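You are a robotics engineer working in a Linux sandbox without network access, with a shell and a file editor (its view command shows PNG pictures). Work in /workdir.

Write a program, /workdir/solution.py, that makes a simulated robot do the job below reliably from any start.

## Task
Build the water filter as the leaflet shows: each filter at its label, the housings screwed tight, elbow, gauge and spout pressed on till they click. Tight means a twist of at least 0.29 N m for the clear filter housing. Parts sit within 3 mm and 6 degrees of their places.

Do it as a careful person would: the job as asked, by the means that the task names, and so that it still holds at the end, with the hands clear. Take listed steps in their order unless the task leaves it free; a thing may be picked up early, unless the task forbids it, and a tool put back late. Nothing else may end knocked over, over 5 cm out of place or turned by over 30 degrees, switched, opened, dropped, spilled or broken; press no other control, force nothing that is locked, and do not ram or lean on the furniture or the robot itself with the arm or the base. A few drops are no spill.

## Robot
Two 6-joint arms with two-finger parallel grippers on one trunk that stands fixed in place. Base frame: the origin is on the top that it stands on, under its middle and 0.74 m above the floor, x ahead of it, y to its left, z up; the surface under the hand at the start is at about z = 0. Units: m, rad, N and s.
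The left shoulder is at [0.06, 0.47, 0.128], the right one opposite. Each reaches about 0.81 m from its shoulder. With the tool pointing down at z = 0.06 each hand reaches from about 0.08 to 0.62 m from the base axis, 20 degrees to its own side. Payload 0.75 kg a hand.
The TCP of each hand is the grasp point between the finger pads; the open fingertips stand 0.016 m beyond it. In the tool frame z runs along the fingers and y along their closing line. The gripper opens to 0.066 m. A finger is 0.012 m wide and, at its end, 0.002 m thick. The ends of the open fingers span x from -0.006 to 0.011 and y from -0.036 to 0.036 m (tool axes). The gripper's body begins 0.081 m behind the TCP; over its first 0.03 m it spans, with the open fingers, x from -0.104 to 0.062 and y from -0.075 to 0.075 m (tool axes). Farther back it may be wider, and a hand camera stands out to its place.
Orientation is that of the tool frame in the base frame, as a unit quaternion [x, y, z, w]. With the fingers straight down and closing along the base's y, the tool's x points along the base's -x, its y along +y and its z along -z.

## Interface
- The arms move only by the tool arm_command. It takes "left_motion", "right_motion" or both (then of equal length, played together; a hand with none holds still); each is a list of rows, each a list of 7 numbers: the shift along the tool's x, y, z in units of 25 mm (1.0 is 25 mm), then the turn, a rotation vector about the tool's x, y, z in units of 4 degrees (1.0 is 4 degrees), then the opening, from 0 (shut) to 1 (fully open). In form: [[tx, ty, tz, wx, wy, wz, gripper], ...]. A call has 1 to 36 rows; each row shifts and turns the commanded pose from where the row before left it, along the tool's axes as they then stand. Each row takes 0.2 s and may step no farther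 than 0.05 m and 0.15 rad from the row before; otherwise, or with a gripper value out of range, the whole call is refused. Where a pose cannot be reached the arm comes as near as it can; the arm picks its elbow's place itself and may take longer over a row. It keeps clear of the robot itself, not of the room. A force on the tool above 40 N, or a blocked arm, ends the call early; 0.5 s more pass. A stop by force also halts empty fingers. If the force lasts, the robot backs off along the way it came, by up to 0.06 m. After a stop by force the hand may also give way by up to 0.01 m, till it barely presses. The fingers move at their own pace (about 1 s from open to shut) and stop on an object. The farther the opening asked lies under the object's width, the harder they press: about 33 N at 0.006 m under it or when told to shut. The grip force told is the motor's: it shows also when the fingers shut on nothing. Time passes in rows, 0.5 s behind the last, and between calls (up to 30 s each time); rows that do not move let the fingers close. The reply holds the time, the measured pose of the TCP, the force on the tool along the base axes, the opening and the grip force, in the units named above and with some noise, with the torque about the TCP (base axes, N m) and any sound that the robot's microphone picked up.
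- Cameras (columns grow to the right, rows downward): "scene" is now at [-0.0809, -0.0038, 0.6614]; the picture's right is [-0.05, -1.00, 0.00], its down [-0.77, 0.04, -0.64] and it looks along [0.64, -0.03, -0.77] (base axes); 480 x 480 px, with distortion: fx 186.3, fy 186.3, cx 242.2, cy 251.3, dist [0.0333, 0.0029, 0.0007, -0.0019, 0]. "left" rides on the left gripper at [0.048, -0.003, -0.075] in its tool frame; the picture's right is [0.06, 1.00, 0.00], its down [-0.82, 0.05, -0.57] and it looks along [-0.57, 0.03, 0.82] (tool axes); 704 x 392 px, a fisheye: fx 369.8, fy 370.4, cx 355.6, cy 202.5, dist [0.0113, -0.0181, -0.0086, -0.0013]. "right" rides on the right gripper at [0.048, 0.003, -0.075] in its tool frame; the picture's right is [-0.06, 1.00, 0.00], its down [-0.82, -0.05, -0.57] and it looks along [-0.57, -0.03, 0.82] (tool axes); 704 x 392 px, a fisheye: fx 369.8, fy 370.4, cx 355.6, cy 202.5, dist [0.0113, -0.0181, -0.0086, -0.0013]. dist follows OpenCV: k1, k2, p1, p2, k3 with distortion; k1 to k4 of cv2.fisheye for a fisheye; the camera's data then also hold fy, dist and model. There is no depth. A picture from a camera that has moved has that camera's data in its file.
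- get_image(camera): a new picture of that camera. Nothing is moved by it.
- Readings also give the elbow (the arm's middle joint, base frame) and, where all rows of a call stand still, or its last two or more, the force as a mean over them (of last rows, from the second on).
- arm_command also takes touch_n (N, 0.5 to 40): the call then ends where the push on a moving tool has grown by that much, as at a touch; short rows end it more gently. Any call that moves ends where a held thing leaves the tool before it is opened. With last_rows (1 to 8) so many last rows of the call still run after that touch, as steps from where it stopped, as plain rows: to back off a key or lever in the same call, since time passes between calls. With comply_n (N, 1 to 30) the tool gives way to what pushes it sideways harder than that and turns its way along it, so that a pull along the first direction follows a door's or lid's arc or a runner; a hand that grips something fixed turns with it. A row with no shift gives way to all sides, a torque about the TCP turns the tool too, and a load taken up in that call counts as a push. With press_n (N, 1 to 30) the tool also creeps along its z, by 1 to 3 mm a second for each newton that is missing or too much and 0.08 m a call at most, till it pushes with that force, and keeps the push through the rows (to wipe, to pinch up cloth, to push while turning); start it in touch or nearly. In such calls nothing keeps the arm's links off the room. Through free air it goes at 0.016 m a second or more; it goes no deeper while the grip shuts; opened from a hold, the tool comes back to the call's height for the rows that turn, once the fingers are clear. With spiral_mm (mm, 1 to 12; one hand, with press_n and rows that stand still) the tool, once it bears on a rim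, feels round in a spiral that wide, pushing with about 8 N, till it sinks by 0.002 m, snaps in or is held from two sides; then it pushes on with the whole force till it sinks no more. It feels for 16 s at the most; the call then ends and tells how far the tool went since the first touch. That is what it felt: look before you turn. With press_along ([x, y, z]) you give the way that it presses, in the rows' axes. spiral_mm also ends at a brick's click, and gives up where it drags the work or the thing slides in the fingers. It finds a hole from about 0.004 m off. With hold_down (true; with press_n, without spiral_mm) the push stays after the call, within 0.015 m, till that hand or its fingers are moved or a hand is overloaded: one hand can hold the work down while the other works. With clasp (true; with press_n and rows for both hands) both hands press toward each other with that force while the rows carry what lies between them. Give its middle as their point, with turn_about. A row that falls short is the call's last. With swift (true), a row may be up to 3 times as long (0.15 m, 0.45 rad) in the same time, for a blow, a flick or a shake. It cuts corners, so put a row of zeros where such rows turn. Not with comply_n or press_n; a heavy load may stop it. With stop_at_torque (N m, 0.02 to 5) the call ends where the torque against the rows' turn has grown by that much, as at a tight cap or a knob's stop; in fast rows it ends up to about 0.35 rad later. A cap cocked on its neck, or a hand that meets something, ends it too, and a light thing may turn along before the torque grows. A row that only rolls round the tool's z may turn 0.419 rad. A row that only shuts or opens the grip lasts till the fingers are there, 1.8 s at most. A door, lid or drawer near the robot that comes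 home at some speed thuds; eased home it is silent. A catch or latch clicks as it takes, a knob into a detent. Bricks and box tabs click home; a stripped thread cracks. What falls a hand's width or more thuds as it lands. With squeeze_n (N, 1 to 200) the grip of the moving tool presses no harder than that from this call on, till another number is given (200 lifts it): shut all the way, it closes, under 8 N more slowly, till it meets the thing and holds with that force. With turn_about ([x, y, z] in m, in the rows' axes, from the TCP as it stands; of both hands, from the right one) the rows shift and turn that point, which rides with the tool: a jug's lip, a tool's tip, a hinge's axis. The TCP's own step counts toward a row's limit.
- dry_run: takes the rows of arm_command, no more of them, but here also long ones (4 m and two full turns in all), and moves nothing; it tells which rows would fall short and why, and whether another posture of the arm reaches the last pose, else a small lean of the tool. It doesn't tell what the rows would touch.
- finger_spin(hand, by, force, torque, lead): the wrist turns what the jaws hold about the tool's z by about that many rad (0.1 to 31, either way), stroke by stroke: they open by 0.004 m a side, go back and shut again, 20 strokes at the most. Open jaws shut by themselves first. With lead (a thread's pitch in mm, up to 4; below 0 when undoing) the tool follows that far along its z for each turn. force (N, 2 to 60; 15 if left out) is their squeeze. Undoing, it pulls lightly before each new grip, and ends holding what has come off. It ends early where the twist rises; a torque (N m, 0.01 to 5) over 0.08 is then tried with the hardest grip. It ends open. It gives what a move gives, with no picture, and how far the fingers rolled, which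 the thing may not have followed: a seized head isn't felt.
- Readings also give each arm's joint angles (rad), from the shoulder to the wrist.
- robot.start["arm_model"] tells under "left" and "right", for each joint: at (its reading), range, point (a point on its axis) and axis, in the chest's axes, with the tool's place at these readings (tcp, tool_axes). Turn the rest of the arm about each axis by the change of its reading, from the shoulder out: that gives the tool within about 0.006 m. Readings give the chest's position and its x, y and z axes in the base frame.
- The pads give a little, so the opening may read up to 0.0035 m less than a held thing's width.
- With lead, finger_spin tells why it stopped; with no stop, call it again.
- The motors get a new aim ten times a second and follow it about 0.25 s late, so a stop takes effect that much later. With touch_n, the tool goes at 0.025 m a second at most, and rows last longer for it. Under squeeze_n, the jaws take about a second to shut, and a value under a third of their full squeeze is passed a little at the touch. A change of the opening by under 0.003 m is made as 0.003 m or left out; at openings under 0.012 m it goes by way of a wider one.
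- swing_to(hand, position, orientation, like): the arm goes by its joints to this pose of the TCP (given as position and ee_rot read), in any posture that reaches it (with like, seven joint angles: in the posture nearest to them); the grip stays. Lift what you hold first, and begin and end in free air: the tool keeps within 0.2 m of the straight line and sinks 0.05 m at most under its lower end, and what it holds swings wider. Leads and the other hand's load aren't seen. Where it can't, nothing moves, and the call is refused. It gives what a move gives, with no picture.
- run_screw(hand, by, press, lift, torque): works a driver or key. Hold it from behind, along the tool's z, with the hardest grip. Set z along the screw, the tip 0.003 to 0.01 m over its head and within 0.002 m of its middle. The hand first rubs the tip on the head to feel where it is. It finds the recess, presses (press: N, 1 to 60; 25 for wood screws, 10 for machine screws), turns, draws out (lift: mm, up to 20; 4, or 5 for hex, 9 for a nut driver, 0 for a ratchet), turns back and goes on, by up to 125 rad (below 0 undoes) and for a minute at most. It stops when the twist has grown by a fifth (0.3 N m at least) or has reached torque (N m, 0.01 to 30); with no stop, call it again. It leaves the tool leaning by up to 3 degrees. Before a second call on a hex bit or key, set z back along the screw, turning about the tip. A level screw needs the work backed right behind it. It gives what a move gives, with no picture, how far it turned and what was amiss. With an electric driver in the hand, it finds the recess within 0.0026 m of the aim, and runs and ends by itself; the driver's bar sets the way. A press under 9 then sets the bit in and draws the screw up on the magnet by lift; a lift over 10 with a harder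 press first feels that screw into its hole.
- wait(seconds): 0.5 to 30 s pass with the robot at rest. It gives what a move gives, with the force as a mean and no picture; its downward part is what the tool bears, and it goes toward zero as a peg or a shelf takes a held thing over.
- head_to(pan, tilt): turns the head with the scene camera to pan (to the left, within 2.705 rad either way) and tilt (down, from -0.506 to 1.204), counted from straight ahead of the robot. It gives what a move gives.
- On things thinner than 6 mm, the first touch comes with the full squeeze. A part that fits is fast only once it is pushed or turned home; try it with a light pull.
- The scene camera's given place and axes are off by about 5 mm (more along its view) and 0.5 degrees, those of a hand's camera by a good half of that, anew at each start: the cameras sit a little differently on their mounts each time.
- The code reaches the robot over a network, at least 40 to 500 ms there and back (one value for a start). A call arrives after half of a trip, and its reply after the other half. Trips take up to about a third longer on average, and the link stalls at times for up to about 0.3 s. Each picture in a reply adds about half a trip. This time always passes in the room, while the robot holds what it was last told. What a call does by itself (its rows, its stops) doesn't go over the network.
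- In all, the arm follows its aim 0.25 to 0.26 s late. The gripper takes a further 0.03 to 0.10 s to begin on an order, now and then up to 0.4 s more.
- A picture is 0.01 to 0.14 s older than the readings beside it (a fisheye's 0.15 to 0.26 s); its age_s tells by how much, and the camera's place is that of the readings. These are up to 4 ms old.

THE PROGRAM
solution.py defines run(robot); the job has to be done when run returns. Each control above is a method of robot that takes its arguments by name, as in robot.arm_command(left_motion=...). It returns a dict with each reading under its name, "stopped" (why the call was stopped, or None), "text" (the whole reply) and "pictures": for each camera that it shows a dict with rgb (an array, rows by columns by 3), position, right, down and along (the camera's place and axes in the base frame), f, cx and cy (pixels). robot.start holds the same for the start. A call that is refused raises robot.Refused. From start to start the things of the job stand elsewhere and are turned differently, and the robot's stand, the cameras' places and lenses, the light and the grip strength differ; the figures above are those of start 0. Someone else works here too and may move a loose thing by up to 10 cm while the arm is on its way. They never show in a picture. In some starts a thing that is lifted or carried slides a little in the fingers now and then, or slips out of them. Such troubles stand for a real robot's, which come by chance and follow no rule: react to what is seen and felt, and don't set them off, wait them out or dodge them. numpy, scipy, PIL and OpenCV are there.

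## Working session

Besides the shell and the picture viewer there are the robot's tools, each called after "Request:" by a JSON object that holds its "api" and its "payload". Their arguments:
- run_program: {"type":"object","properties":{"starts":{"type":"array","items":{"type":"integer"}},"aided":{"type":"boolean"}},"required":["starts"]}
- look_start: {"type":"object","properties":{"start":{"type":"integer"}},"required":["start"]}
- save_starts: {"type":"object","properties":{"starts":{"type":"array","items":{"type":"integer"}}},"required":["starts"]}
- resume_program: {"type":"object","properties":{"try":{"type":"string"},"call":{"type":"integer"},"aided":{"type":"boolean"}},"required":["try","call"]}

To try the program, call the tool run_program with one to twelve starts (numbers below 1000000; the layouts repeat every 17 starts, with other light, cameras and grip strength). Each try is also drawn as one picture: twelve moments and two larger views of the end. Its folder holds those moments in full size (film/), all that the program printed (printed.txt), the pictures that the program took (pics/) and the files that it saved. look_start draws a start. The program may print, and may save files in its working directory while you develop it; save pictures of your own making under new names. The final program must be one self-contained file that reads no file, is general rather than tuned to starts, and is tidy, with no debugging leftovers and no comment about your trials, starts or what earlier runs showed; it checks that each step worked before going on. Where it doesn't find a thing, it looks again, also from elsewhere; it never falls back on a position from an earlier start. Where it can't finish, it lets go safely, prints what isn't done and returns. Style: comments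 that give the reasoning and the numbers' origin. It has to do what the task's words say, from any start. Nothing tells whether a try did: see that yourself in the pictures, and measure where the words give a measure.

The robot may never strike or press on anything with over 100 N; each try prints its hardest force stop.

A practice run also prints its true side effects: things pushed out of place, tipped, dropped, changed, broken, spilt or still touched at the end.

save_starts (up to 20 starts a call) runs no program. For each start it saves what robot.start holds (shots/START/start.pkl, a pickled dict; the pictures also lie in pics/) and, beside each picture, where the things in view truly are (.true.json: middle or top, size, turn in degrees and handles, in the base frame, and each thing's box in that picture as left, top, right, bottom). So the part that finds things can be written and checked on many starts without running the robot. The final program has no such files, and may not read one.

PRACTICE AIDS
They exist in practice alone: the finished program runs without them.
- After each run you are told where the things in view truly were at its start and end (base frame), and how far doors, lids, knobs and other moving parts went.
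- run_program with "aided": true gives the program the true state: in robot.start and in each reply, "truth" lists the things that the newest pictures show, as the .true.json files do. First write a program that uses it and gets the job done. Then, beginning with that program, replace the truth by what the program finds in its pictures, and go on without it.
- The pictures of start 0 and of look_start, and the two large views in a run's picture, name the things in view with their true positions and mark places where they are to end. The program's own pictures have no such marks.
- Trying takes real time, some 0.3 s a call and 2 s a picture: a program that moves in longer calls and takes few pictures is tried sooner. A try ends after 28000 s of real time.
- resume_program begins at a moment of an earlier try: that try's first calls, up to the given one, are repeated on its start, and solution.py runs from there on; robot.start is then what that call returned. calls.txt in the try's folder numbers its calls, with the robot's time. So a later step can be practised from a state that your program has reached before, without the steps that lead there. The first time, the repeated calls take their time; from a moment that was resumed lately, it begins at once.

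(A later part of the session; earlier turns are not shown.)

View /tmp/a.png

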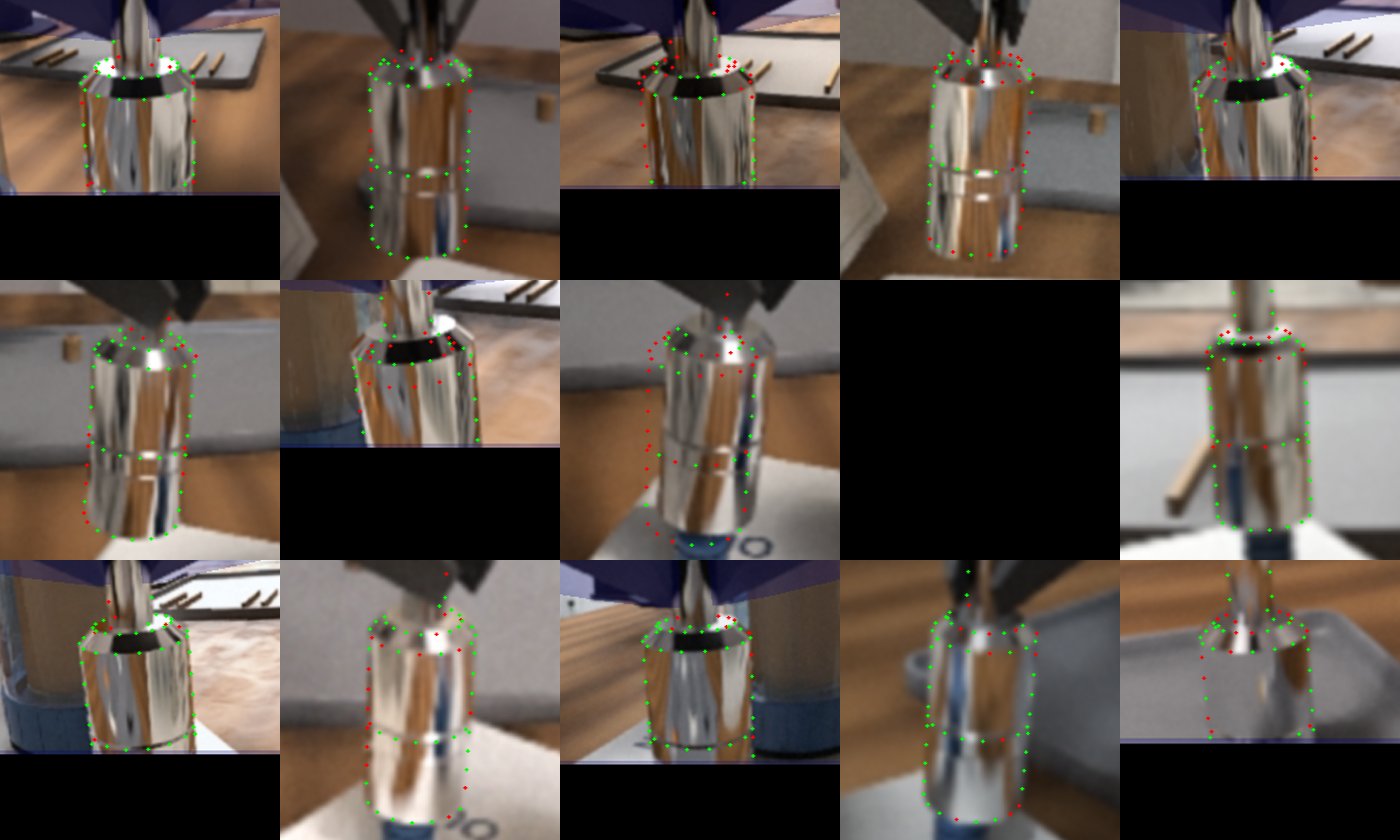

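```bash
cd /workdir && wc -l src/*.py && cat src/10_geom.py src/20_shapes.py
```

```text
   86 src/10_geom.py
  280 src/20_shapes.py
  253 src/25_vision.py
  311 src/30_arm.py
  163 src/40_room.py
  338 src/50_lookout.py
  272 src/55_hands.py
  225 src/60_job.py
 1928 total
import collections
import copy
import itertools
import re

import cv2
import numpy as np
from scipy.optimize import least_squares
from scipy.spatial.transform import Rotation

MM = 0.001
DEG = np.pi / 180
UP = np.array([0.0, 0.0, 1.0])


# ------------------------------------------------------------------ poses
# A pose is a 4 x 4 matrix; the helpers also take stacks of them.

def shift(x=0.0, y=0.0, z=0.0):
    xyz = np.stack(np.broadcast_arrays(x, y, z), -1)
    pose = np.tile(np.eye(4), xyz.shape[:-1] + (1, 1))
    pose[..., :3, 3] = xyz
    return pose


def turn(axis, angle):
    i, j = {"x": (1, 2), "y": (2, 0), "z": (0, 1)}[axis]
    pose = np.tile(np.eye(4), np.shape(angle) + (1, 1))
    pose[..., i, i] = pose[..., j, j] = np.cos(angle)
    pose[..., j, i] = np.sin(angle)
    pose[..., i, j] = -np.sin(angle)
    return pose


def inverse(pose):
    return np.linalg.inv(pose)


def apply(pose, points):
    return np.asarray(points) @ np.swapaxes(pose[..., :3, :3], -1, -2) + pose[..., None, :3, 3]


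def from_vector(vector):
    """The pose of a shift and a rotation vector."""
    pose = shift(*vector[:3])
    pose[:3, :3] = cv2.Rodrigues(np.array(vector[3:6], float))[0]
    return pose


def to_vector(pose):
    return np.r_[pose[:3, 3], Rotation.from_matrix(pose[:3, :3]).as_rotvec()]


def blend(start, end, share):
    return start @ from_vector(to_vector(inverse(start) @ end) * share)


def yaw_of(pose):
    return np.arctan2(pose[1, 0], pose[0, 0])


def lean_of(pose):
    return np.arccos(np.clip(pose[2, 2], -1, 1))


def on_table(pose):
    return shift(*pose[:2, 3]) @ turn("z", yaw_of(pose))


def wrap(angle):
    return (angle + np.pi) % (2 * np.pi) - np.pi


def norm(vectors):
    return np.linalg.norm(vectors, axis=-1)


def unit(vectors):
    return vectors / (norm(vectors)[..., None] + 1e-12)


def lattice(*axes):
    """All combinations of the values, one a row."""
    return np.stack(np.meshgrid(*axes, indexing="ij"), -1).reshape(-1, len(axes)).astype(float)


# ------------------------------------------------------------------ shapes
# Sizes are given in mm; they were measured in close pictures of the parts and of the gripper.
# Each thing has its origin in the middle of its foot and z along its axis.

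# How the inside of an edge differs from its outside, as weights on log(red, green, blue).
# Such ratios don't change with exposure or colour cast.
BLUE, RED, ANY = np.array([-1.0, 0, 1]), np.array([1.0, -1, 0]), np.zeros(3)
LIGHT, DARK = np.ones(3) / 3, -np.ones(3) / 3


def edge(points, along, outward, fan, contrast, radius=0.0):
    """Samples of an edge, one a row. It is an outline where the line of sight grazes its
    rounding (radius) at a normal that lies within fan degrees of outward."""
    rows = np.zeros((len(points), 14))
    rows[:, 0:3], rows[:, 3:6], rows[:, 6:9] = np.array(points) * MM, along, outward
    rows[:, 9], rows[:, 10], rows[:, 11:] = radius * MM, np.cos(fan * DEG), contrast
    return rows


def rim(radius, z, face, contrast, count=24, rounding=0.0):
    """A top (face 1), bottom (-1) or painted (0) circle; a radius below 0 makes it a hole's."""
    angle = (np.arange(count) + 0.5) * 2 * np.pi / count
    radial = np.c_[np.cos(angle), np.sin(angle), 0 * angle]
    return edge(radial * (radius - rounding) + [0, 0, z - face * rounding], np.cross(UP, radial),
                unit(radial + face * UP), 45 if face else 90, contrast, rounding)


def tube(points, radius, contrast):
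    along = unit(np.gradient(np.array(points, float), axis=0))
    return np.vstack([edge(points, side * along, 0, 180, contrast, radius) for side in (1, -1)])


def wall(radius, low, high, contrast, count=4):
    return tube(np.linspace([0, 0, low], [0, 0, high], count), radius, contrast)


def border(corners, face, contrast, step, rounding=0.0):
    """The sides of a polygon whose corners run anticlockwise as seen from above."""
    sides = []
    for start, end in zip(np.array(corners, float), np.roll(corners, -1, 0)):
        outward = unit(np.cross(end - start, UP))
        points = np.linspace(start, end, int(norm(end - start) / step) + 2)[1:-1]
        sides.append(edge(points - rounding * (outward + face * UP), unit(end - start),
                          unit(outward + face * UP), 45 if face else 90, contrast, rounding))
    return np.vstack(sides)


def oblong(x, y, half_x, half_y, z):
    return [(x + i * half_x, y + j * half_y, z) for i, j in ((-1, -1), (1, -1), (1, 1), (-1, 1))]


def put(pose, rows):
    rows = rows.copy()
    rows[:, :9] = (rows[:, :9].reshape(-1, 3) @ pose[:3, :3].T).reshape(-1, 9)
    rows[:, :3] += pose[:3, 3]
    return rows


def box(x, y, z, pose=np.eye(4)):
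    """A solid is a pose and (half sizes, radius of its upright corners)."""
    spans = np.array([x, y, z]) * MM
    return pose @ shift(*spans.mean(1)), np.r_[np.ptp(spans, axis=1) / 2, 0]


def rod(start, end, radius):
    start, end = np.array(start) * MM, np.array(end) * MM
    x, y, z = unit(end - start)
    pose = shift(*(start + end) / 2) @ turn("z", np.arctan2(y, x)) @ turn("y", np.arccos(z))
    return pose, np.array([radius * MM, radius * MM, norm(end - start) / 2, radius * MM])


def post(radius, low, high, x=0.0, y=0.0):
    return rod((x, y, low), (x, y, high), radius)


def distance(points, solids, within=0.06):
    """Signed distance from each point to the nearest solid, cut off at within."""
    flat = np.ascontiguousarray(points.reshape(-1, 3).T)
    nearest = np.full(flat.shape[1], within)
    if solids and len(nearest):
        poses, sizes = (np.array(column) for column in zip(*solids))
        extent = (np.abs(poses[:, :3, :3]) @ sizes[:, :3, None])[..., 0] + within
        close = (poses[:, :3, 3] + extent > flat.min(1)) & (poses[:, :3, 3] - extent < flat.max(1))
        for pose, size in zip(inverse(poses[close.all(1)]), sizes[close.all(1)]):
            over = np.abs(pose[:3, :3] @ flat + pose[:3, 3:]) - size[:3, None]
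            near = np.flatnonzero(over.max(0) < within)
            x, y, z = over[:, near]
            side = corner_distance(x + size[3], y + size[3]) - size[3]
            nearest[near] = np.minimum(nearest[near], corner_distance(side, z))
    return nearest.reshape(points.shape[:-1])


def corner_distance(a, b):
    return np.hypot(np.maximum(a, 0), np.maximum(b, 0)) + np.minimum(np.maximum(a, b), 0)


def skin(solids, step=12 * MM):
    """Points on the surfaces of solids."""
    points = []
    for pose, size in solids:
        grid = lattice(*[np.linspace(-1, 1, int(2 * half / step) + 2) for half in size[:3]])
        grid = grid[np.abs(grid).max(1) == 1]
        if size[3]:
            grid[:, :2] *= (np.abs(grid[:, :2]).max(1) / (norm(grid[:, :2]) + 1e-9))[:, None]
        points.append(apply(pose, grid * size[:3]))
    return np.vstack(points)


OPEN = 0.066
TIP = 14.5 * MM                                        # where the fingers end, found by touch
PAD = np.array([2.5, 0, 11]) * MM                      # the middle of the pads' ends
TILTS = np.array([0, 15, 30, 45, 60])                  # a hand that leans back reaches farther
AZIMUTH_STEP = 15 * DEG
AROUND = turn("z", np.arange(24) * AZIMUTH_STEP)


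def pinch(point, azimuth, tilt, sideways=0, pad=PAD):
    """The tool's pose with its pads at a point (mm), leaning back and sideways (degrees)."""
    return (shift(*np.multiply(point, MM)) @ turn("z", azimuth * DEG) @ turn("x", sideways * DEG)
            @ turn("y", np.pi - tilt * DEG) @ shift(*-np.array(pad)))


# deep: how far the pads' ends reach past the point; floor: the lowest a fingertip may come.
Pinch = collections.namedtuple("Pinch", "point width azimuth sideways cost deep floor",
                               defaults=(0, 0, 0, 0, -1.5))


class Kind:
    """What a sort of thing looks like, what room it takes, and how it may be gripped.

    core: the edges that are the same however it is turned; rest: the others.
    opaque: the solids that hide things, if not all. lean: how far it may lean in its tray.
    pinches: each makes a grip with each tilt, and holds from these sides (indices of AROUND).
    play: how much wider than the thing the fingers come and go.
    sure: the share of its outline that shows in a close picture, at the least.
    """

    def __init__(self, core, rest, solids, pinches=(), tilts=TILTS, sides=range(24), play=20,
                 opaque=None, lean=0.5, sure=0.45):
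        self.edges = np.vstack(core + rest)
        self.core = self.edges[:sum(map(len, core))]
        self.round, self.lean, self.sure = not rest, lean, sure
        self.solids = solids
        self.opaque = solids if opaque is None else opaque
        self.height = self.edges[:, 2].max()
        if pinches:
            grips = list(itertools.product(pinches, tilts))
            self.skin, self.sides = skin(solids), np.array(sides)
            self.grips = np.array([pinch(p.point, p.azimuth, tilt, p.sideways) @ shift(z=p.deep * MM)
                                   for p, tilt in grips])
            lowest = apply(self.grips, [[11 * MM, 0, TIP]])[:, 0, 2]
            self.grips[:, 2, 3] += np.maximum([p.floor * MM for p, _ in grips] - lowest, 0)
            self.widths = np.array([p.width * MM for p, _ in grips])
            self.gaps = np.minimum(self.widths + play * MM, OPEN)
            self.tilted = np.array([(tilt - tilts[0]) / 20 for _, tilt in grips])
            self.awkward = self.tilted + [p.cost for p, _ in grips]


PLATE, SOCKET, PIN, NIPPLE = 34, 52, 68, 48            # heights on the base, from the table
SOCKETS = [(-90, 0), (0, 0), (90, 0)]                  # its origin is under the middle socket
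LABELS = [(-121, -49), (-31, -49), (59, -49)]          # the coloured squares
NIPPLES = [(-170, 18), (-170, -32), (170, 0)]          # IN, GAUGE, OUT


def stud(x, y, radius, top, count):
    return put(shift(x * MM, y * MM), np.vstack([
        rim(radius, top, 1, BLUE, count, 1.5), rim(radius, PLATE, -1, BLUE, count),
        wall(radius, PLATE + 6, top - 3, BLUE, 3)]))


BASE = Kind(
    [stud(0, 0, 23.2, SOCKET, 32)],
    [stud(x, y, 23.2, SOCKET, 32) for x, y in SOCKETS[::2]]
    + [stud(x, y, 5, NIPPLE, 10) for x, y in NIPPLES]
    + [border(oblong(x, y, 7.3, 7.3, PLATE), 0, DARK, 3.5) for x, y in LABELS]
    + [border(oblong(0, -12, 200, 55, z), face, BLUE, 9, 4) for z, face in ((PLATE, 1), (7.3, -1))],
    [box((-200, 200), (-67, 43), (0, PLATE))]
    + [post(radius, PLATE, top, x, y) for x, y in SOCKETS for radius, top in ((23, SOCKET), (6, PIN))]
    + [post(5, PLATE, NIPPLE, x, y) for x, y in NIPPLES])

CORD = AROUND[::2, :3, 0] * 26.25 + [0, 0, 2]
RING = Kind(
    [rim(radius, z, face, DARK, 24, 1.9) for radius in (29, -23.7) for z, face in ((4, 1), (0, -1))],
    [], [post(28.5, 0, 4)], [Pinch((0, y, 2), 4.5, floor=-2.2) for y in (-26.25, 26.25)], play=11,
    opaque=[rod(a, b, 4) for a, b in zip(CORD, np.roll(CORD, 1, 0))], sure=0.6)

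FILTER = Kind(
    [rim(19.3, 100, 1, LIGHT, 32, 2), rim(7, 98, 0, DARK, 16), wall(19, 8, 92, ANY, 10),
     rim(19.2, 0, -1, ANY, 24, 2), rim(19.2, 4, -1, ANY, 16), rim(19.2, 96, -1, ANY, 16)],
    [], [post(19, 0, 100)], [Pinch((0, 0, 68), 37, deep=5), Pinch((0, 0, 82), 37, cost=2)])

COLLAR = np.vstack([rim(28.7, 19, 1, BLUE, 32), wall(28.7, 3, 16, BLUE)])
HOUSING = Kind(
    [COLLAR, rim(28.7, 0, -1, BLUE, 40), wall(27.2, 35, 112, ANY, 8), rim(27.2, 122, 1, ANY, 24, 6)],
    [], [post(28.5, 0, 19), post(27, 19, 122)],
    [Pinch((-2.5, 0, 88), 54, deep=5), Pinch((-2.5, 0, 100), 54, cost=2)], opaque=[post(28.5, 0, 19)])

ELBOW_ARM = shift(z=27.7 * MM) @ turn("y", -np.pi / 2)
ELBOW = Kind(
    [rim(6.1, 36, 1, LIGHT, 12), rim(8.3, 33.5, 1, LIGHT, 12), wall(8.3, 22, 31, LIGHT, 4),
     rim(11.1, 19.2, 1, LIGHT, 16, 1), wall(11.1, 2, 17, ANY, 7), rim(11.1, 0, -1, ANY, 20)],
    [put(ELBOW_ARM, np.vstack([wall(7, 11, 22, LIGHT, 6), rim(7, 23.5, 1, LIGHT, 16), rim(3, 27.5, 0, DARK, 10),
                               rim(5.5, 27.5, 1, BLUE, 24), rim(5.5, 23.5, -1, BLUE, 24)]))],
    [post(11, 0, 19), post(8.3, 19, 33.5), rod((0, 0, 27.7), (-23, 0, 27.7), 7),
     rod((0, 0, 27.7), (-27, 0, 27.7), 5.5), post(6, 33, 36)],
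    [Pinch((0, 0, 26), 16.5, azimuth, floor=21.5) for azimuth in (0, 180)]        # by its head
    + [Pinch((-9.25, 0, 28), 35.5, azimuth, cost=0.5, floor=21.5) for azimuth in (90, 270)]
    + [Pinch((-15, 0, 27), 14, 0, sideways, 1) for sideways in (-20, 20)],        # by its arm
    sides=[0])

DIAL = [turn("z", (225 - 27 * k) * DEG) for k in range(11)]        # the needle rests on the first
GAUGE = Kind(
    [rim(18.2, 35.8, 0, LIGHT, 28), rim(1.9, 36, 0, DARK, 8), rim(20, 23, -1, ANY, 20),
     wall(11, 3, 18, ANY), rim(11, 0, -1, ANY, 12)],
    [put(DIAL[0], border(oblong(9, 0, 6, 0.5, 36), 0, RED, 1.6))]
    + [put(tick, border(oblong(15.5, 0, 1.5, 0.4, 35.5), 0, DARK, 2)) for tick in DIAL[1:]],
    [post(11, 0, 23), post(20, 23, 36)], [Pinch((0, 0, 27), 38.5, deep=7), Pinch((0, 0, 29), 38.5, cost=2)])

NECK = [(0, -35 + 35 * np.cos(a), 151.5 + 35 * np.sin(a)) for a in np.linspace(0, np.pi, 29)]
NECK += [(0, -70, z) for z in (147, 144, 141, 138)]
STEM = [post(11, 0, 40), post(8, 40, 43), post(4, 43, 151.5)]
SPOUT = Kind(
    [wall(11, 3, 36, ANY, 8), rim(11, 0, -1, ANY, 16), rim(11, 20, -1, ANY, 16), rim(11, 40, 0, ANY, 16),
     rim(8, 43, 0, ANY, 16), wall(4.3, 48, 146, ANY, 20)],
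    [tube(NECK, 4.3, ANY), put(shift(y=-70 * MM), rim(4.3, 136, -1, ANY, 6))],
    STEM + [rod(a, b, 4) for a, b in zip(NECK[::4], NECK[4::4])],
    [Pinch((0, 0, z), 8, cost=cost, deep=6) for z, cost in ((58, 0), (95, 1.5), (132, 2.5))],
    tilts=(55, 65, 75), sides=range(-13, 2), lean=3)   # from the side, but not the neck's


def tray(half_x, half_y, height, rails=()):
    walls = [box((-half_x, half_x), (y - 2, y + 2), (0, height)) for y in (2 - half_y, half_y - 2)]
    walls += [box((x - 2, x + 2), (-half_y, half_y), (0, height)) for x in (2 - half_x, half_x - 2)]
    walls += [box((x - 3, x + 3), (-81, -15), (0, RAILS)) for x in rails]
    return Kind([], [border(oblong(0, 0, half_x, half_y, height / 2), 0, BLUE, 20)], walls)


FLOOR, RAILS = 4, 12                                   # what parts rest on in a tray
LEFT_TRAY, RIGHT_TRAY = tray(140, 110, 13, (-100, -80, -10, 10, 80, 100)), tray(140, 100, 20)

# The leaflet leans back on an easel; its origin is under the middle of the easel.
LEAFLET = Kind(
    [], [border([(-96, -210, 2), (30, -210, 265), (30, 210, 265), (-96, 210, 2)], 0, LIGHT, 25)],
    [box((0, 150), (-215, 215), (0, 297), shift(-0.102) @ turn("y", 25.5 * DEG))])

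# The gripper in the tool's frame: rail, camera, side box with its bracket, motor, wrist.
HAND = [box((-20, 21), (-76, 76), (-100, -74)), box((21, 64), (-12, 12), (-93, -72)),
        box((-112, -62), (-24, 24), (-141, -95)), box((-62, -40), (-14, 14), (-135, -110)),
        box((-40, 15), (-25, 25), (-140, -86)), post(42, -232, -140)]
# Sections of a finger: z, then its span in x, and in y counted from its pad outward.
FINGER = np.array([[14.5, -3, 8, 0, 2.5], [-10, -14, 17, 2, 13], [-42, -27, 29, 5, 25],
                   [-74, -21, 21, 5, 25]]) * MM


def finger(side, gap):
    """Points on the left (side 1) or right (-1) finger."""
    heights = np.array([14.5, 8, 0, -10, -21, -32, -42, -53, -64, -74]) * MM
    points = []
    for z in heights:
        x0, x1, y0, y1 = [np.interp(-z, -FINGER[:, 0], column) for column in FINGER.T[1:]]
        across = np.linspace(x0, x1, int((x1 - x0) / (14 * MM)) + 2)
        points.append(lattice(across, side * (gap / 2 + np.array([y0, y1])), [z]))
    return np.vstack(points)


class Thing:
    def __init__(self, name, kind, pose=None):
        self.name, self.kind, self.pose = name, kind, pose
        self.stood = None                              # where it was picked up
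        self.home = None                               # where it comes to rest on the base: spot, height

    @property
    def place(self):
        return self.pose[:3, 3]

    def solids(self, opaque=False):
        solids = self.kind.opaque if opaque else self.kind.solids
        return [] if self.pose is None else [(self.pose @ pose, size) for pose, size in solids]
```

```bash
cd /workdir && cat src/25_vision.py
```

```text
# ------------------------------------------------------------------ vision
# Things are found by laying their outlines over the pictures: score() tries many poses
# roughly, fit() draws one of them onto the edges to a fraction of a pixel.

class View:
    """A picture, with the true pose of its camera."""

    def __init__(self, picture, pose, fingers=()):
        self.pose = pose
        self.focal = np.float32([picture["f"], picture["fy"]])
        self.centre = np.float32([picture["cx"], picture["cy"]])
        self.dist, self.fisheye = np.float32(picture["dist"]), picture["model"] == "fisheye"
        # The offset keeps the grain of nearly black pixels from counting as contrast.
        self.colour = cv2.GaussianBlur(picture["rgb"].astype(np.float32), (0, 0), 0.7) + 12
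        self.log = np.log(self.colour)
        self.clear = np.zeros(self.colour.shape[:2], np.uint8)
        self.clear[1:-1, 1:-1] = 1
        self.clear = cv2.erode(self.without(fingers).clear, np.ones((5, 5), np.uint8))
        self.screens = []                              # solids of the other arm at that time

    def without(self, hulls):
        """This view, less what lies behind these sets of points."""
        view = copy.copy(self)
        view.clear = self.clear.copy()
        for points in hulls:
            cv2.fillConvexPoly(view.clear, cv2.convexHull(self.project(points).astype(np.int32)), 0)
        return view

    def at(self, pose):
        view = copy.copy(self)
        view.pose = pose
        return view

    def project(self, points):
        return self.pixels(*np.moveaxis((points - self.pose[:3, 3]) @ self.pose[:3, :3], -1, 0))

    def pixels(self, x, y, z):
        k = self.dist
        if self.fisheye:
            off = np.sqrt(x * x + y * y) + 1e-9
            angle = np.arctan2(off, z)
            s = np.minimum(angle, 1.2) ** 2
            gain = angle * (1 + s * (k[0] + s * (k[1] + s * (k[2] + s * k[3])))) / off
            x, y = x * gain, y * gain
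        else:
            x, y = np.clip([x, y] / np.maximum(z, 1e-3), -3, 3)
            s = x * x + y * y
            gain = 1 + s * (k[0] + s * (k[1] + s * k[4]))
            x, y = (x * gain + 2 * k[2] * x * y + k[3] * (s + 2 * x * x),
                    y * gain + 2 * k[3] * x * y + k[2] * (s + 2 * y * y))
        return np.stack([x * self.focal[0] + self.centre[0], y * self.focal[1] + self.centre[1]], -1)


def sample(image, pixels):
    return cv2.remap(image, np.float32(pixels), None, cv2.INTER_LINEAR, None, cv2.BORDER_REPLICATE)


def outline(edges, poses):
    """For a thing at these poses in a camera's frame: the outline's points, its outward normals,
    its tangents (each coordinate x poses x samples), and which samples are outline at all."""
    edges, poses = np.float32(edges), np.float32(poses)
    turned = np.moveaxis(poses[:, :3, :3], 1, 0)
    centre = turned @ edges[:, 0:3].T + poses[:, :3, 3].T[..., None]
    along, outward = turned @ edges[:, 3:6].T, turned @ edges[:, 6:9].T
    back = along * (centre * along).sum(0) - centre
    span = np.sqrt((back * back).sum(0)) + 1e-6
    back /= span
    side = along[[1, 2, 0]] * back[[2, 0, 1]] - along[[2, 0, 1]] * back[[1, 2, 0]]
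    sine = np.minimum(edges[:, 9] / span, 1)
    normal = back * sine + side * np.copysign(np.sqrt(1 - sine ** 2), (side * outward).sum(0) + 1e-6)
    shows = ((normal * outward).sum(0) > edges[:, 10]) & (sine < 0.8)
    return centre + normal * edges[:, 9], normal, along, shows


def score(edges, poses, views, blur):
    """From -1 to 1: how well the contrasts across the outline, probed blur metres to either
    side, are those expected. Contrast along an edge counts against it."""
    if len(poses) > 1000:
        return np.concatenate([score(edges, poses[k:k + 1000], views, blur)
                               for k in range(0, len(poses), 1000)])
    contrast, unsigned = np.float32(edges[:, 11:]), ~edges[:, 11:].any(1)
    total, count = 0, 0.15 * len(edges)
    for view in views:
        point, normal, along, shows = outline(edges, inverse(view.pose) @ poses)
        at = view.pixels(*point)
        out, on = view.pixels(*point + blur * normal) - at, view.pixels(*point + blur * along) - at
        step = sample(view.log, at - out) - sample(view.log, at + out)
        answer = np.einsum("psc,sc->ps", step, contrast)
        if unsigned.any():
            drift = sample(view.log, at - on) - sample(view.log, at + on)
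            answer = np.where(unsigned, (np.abs(step) - np.abs(drift)) @ np.float32(LIGHT), answer)
        shows &= sample(view.clear, at) > 0
        total = total + (np.clip(answer / 0.25, -1, 1) * shows).sum(1)
        count = count + shows.sum(1)
    return total / count


def best_poses(edges, poses, views, blur, count=1):
    """The best few poses. Of very many, most are first weeded out with a part of the edges."""
    if len(poses) > 1500:
        some = edges[np.linspace(0, len(edges) - 1, min(40, len(edges))).astype(int)]
        poses = poses[np.argsort(-score(some, poses, views, blur))[:600]]
    return poses[np.argsort(-score(edges, poses, views, blur))[:count]]


def distinct(poses, apart, count, points=((0, 0, 0),)):
    """The first few poses that put some of these points so far from where earlier ones put them."""
    chosen = []
    while len(poses) and len(chosen) < count:
        chosen.append(poses[0])
        places = apply(poses, points)
        poses = poses[norm(places - places[0]).max(1) > apart]
    return chosen


def in_sight(points, eye, solids):
    """Which of the points no solid hides from the eye."""
    shares = np.r_[0.008, 0.014, 0.022, 0.035, np.arange(0.05, 0.9, 0.04)]
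    rays = points[..., None, :] + (eye - points)[..., None, :] * shares[:, None]
    return distance(rays, solids, 0.0).min(-1) > -1 * MM


def off_stem(kind, pose, view):
    """The spout's shiny stem is full of edges, which a neck laid over it would take for its own."""
    return view.without([apply(pose, skin([post(8, 0, 170)]))]) if kind is SPOUT else view


def visible_edges(thing, view, others):
    """The samples of the thing's outline that this view should show."""
    edges = thing.kind.edges
    point, normal, _, shows = outline(edges, (inverse(view.pose) @ thing.pose)[None])
    pixels, core = view.pixels(*point), len(thing.kind.core)
    shows = shows[0] & (sample(view.clear, pixels)[0] > 0)
    shows[core:] &= sample(off_stem(thing.kind, thing.pose, view).clear, pixels)[0, core:] > 0
    screens = view.screens + [solid for other in others if other is not thing
                              for solid in other.solids(opaque=True)]
    if not thing.kind.round:
        screens = screens + thing.solids(opaque=True)
    beside = apply(view.pose, (point + 1.2 * MM * normal)[:, 0, shows].T)
    return edges[shows][in_sight(beside, view.pose[:3, 3], screens)]


def find_edges(edges, pose, view, reach):
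    """Look up to reach pixels across the outline for the picture's edge. Gives the outline's
    points and normals, its pixels per metre, the edge's offset in pixels, and where one is."""
    point, normal, along, _ = outline(edges, (inverse(view.pose) @ pose)[None])
    at = view.pixels(*point)[0]
    out = (view.pixels(*point + MM * normal)[0] - at) / MM
    on = unit(view.pixels(*point + MM * along)[0] - at)[:, None]
    steps = np.arange(-reach - 2, reach + 2.1, 0.5)
    line = at[:, None] + unit(out)[:, None] * steps[:, None]
    colour = sum(sample(view.colour, line + k * on) for k in (-1.2, 0, 1.2)) / 3
    slope = norm(colour[:, 5:-3] - colour[:, 3:-5])
    agrees = np.einsum("psc,pc->ps", np.log(colour[:, 1:-7] / colour[:, 7:-1]), edges[:, 11:])
    agrees[~edges[:, 11:].any(1)] = 1
    before, here, after = slope[:, :-2], slope[:, 1:-1], slope[:, 2:]
    steps = steps[5:-5]
    merit = (((here >= before) & (here > after) & (here > 4)) * np.sqrt(here)
             * np.clip(0.5 + agrees[:, 1:-1] / 0.15, 0.25, 1) / (1 + (steps / reach) ** 2))
    best = np.arange(len(edges)), merit.argmax(1)
    bend = np.minimum(before[best] - 2 * here[best] + after[best], -1e-6)
    offset = steps[best[1]] + 0.25 * np.clip((before[best] - after[best]) / bend, -1, 1)
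    return (apply(view.pose, point[:, 0].T), normal[:, 0].T @ view.pose[:3, :3].T, norm(out),
            offset, merit[best] > 0)


def spread(across, height, lean, yaw):
    """How far a pose may be off (mm and degrees), as standard deviations in the base's axes."""
    return np.array([across * MM, across * MM, height * MM, lean * DEG, lean * DEG, yaw * DEG])


def nudge(pose, change):
    """Shift a pose, and turn it about its own origin, along the base's axes."""
    change = np.asarray(change)
    moved = shift(*np.moveaxis(pose[:3, 3] + change[..., :3], -1, 0))
    moved[..., :3, :3] = Rotation.from_rotvec(change[..., 3:]).as_matrix() @ pose[:3, :3]
    return moved


def difference(pose, start):
    """The nudge that takes start to pose."""
    return np.r_[(pose - start)[:3, 3], to_vector(pose @ inverse(start))[3:]]


def nearest(poses, pose, loose):
    return min(poses, key=lambda other: norm(difference(pose, other) / loose), default=pose)


SCATTER = np.random.default_rng(0).normal(size=(360, 6))


def home_in(edges, pose, views, loose, blurs):
    """A better pose within about loose of this one. Round by round, the best poses are
    scattered less widely and scored more sharply."""
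    pivot, poses = np.eye(4), pose[None]
    for blur in blurs:
        changes = np.array_split(SCATTER * loose * (blur / blurs[0]) ** 1.5, len(poses))
        poses = np.concatenate([poses] + [nudge(pose @ pivot, change) @ inverse(pivot)
                                          for pose, change in zip(poses, changes)])
        pivot, poses = shift(*edges[:, :3].mean(0)), best_poses(edges, poses, views, blur * MM, 5)
    return poses[0]


def best_turn(kind, pose, views):
    """The turn about its own axis in which a thing that isn't round matches best."""
    turns = pose @ turn("z", np.arange(0, 360, 3) * DEG)
    views = [off_stem(kind, pose, view) for view in views]
    return best_poses(kind.edges[len(kind.core):], turns, views, (3 if kind is SPOUT else 1.5) * MM)[0]


# share: how much of the visible outline lies on an edge; evidence: how many samples do, less half
# of all (clutter gives up to that); covariance: of the pose; cameras: their poses after the fit.
Fit = collections.namedtuple("Fit", "share evidence covariance cameras")


def fit(subjects, views, others, reaches, eye=spread(1, 0.5, 0.1, 0.1)):
    """Move things onto their edges. subjects: (thing, expected pose, how far it may be off).
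    The first camera is taken as right; the others may be off by eye. Gives the first thing's Fit."""
    things, expected, loose = zip(*subjects)
    views = [view.at(view.pose) for view in views]
    bodies = [*things, *views]
    stiffness = np.concatenate([*loose, eye / 1000] + [eye] * (len(views) - 1)) ** -2.0
    moved = np.concatenate([difference(thing.pose, pose) for thing, pose in zip(things, expected)]
                           + [np.zeros(6)] * len(views))
    sights = [(t, v, visible_edges(thing, view, others))
              for t, thing in enumerate(things) for v, view in enumerate(views, len(things))]
    sights = [sight for sight in sights if len(sight[2])]
    count = sum(len(edges) for t, _, edges in sights if t == 0)
    if not count:
        return Fit(0.0, 0.0, np.diag(loose[0] ** 2), [view.pose for view in views])
    for reach in reaches:
        blocks = []
        for t, v, edges in sights:
            point, normal, scale, offset, found = find_edges(edges, bodies[t].pose, bodies[v], reach)
            block = np.zeros((len(edges), len(moved)))
            for index, sign in ((t, 1), (v, -1)):
                lever = np.cross(point - bodies[index].pose[:3, 3], normal)
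                block[:, 6 * index:6 * index + 6] = sign * scale[:, None] * np.c_[normal, lever]
            blocks.append((block, offset, found))
        slopes, offset, found = (np.concatenate(column) for column in zip(*blocks))
        change = np.zeros(len(moved))
        for width in np.geomspace(reach, max(reach / 5, 0.7), 5):      # outliers fade out
            weight = found / (1 + ((offset - slopes @ change) / width) ** 2) ** 2
            firmness = slopes.T @ (slopes * weight[:, None]) + np.diag(stiffness)
            change = np.linalg.solve(firmness, slopes.T @ (weight * offset) - stiffness * moved)
        moved += change
        for body, step in zip(bodies, change.reshape(-1, 6)):
            body.pose = nudge(body.pose, step)
    on_edge = (found & (np.abs(offset - slopes @ change) < 1.2))[:count].sum()
    return Fit(on_edge / (count + 4), on_edge - count / 2, inverse(firmness)[:6, :6],
               [view.pose for view in views])
```

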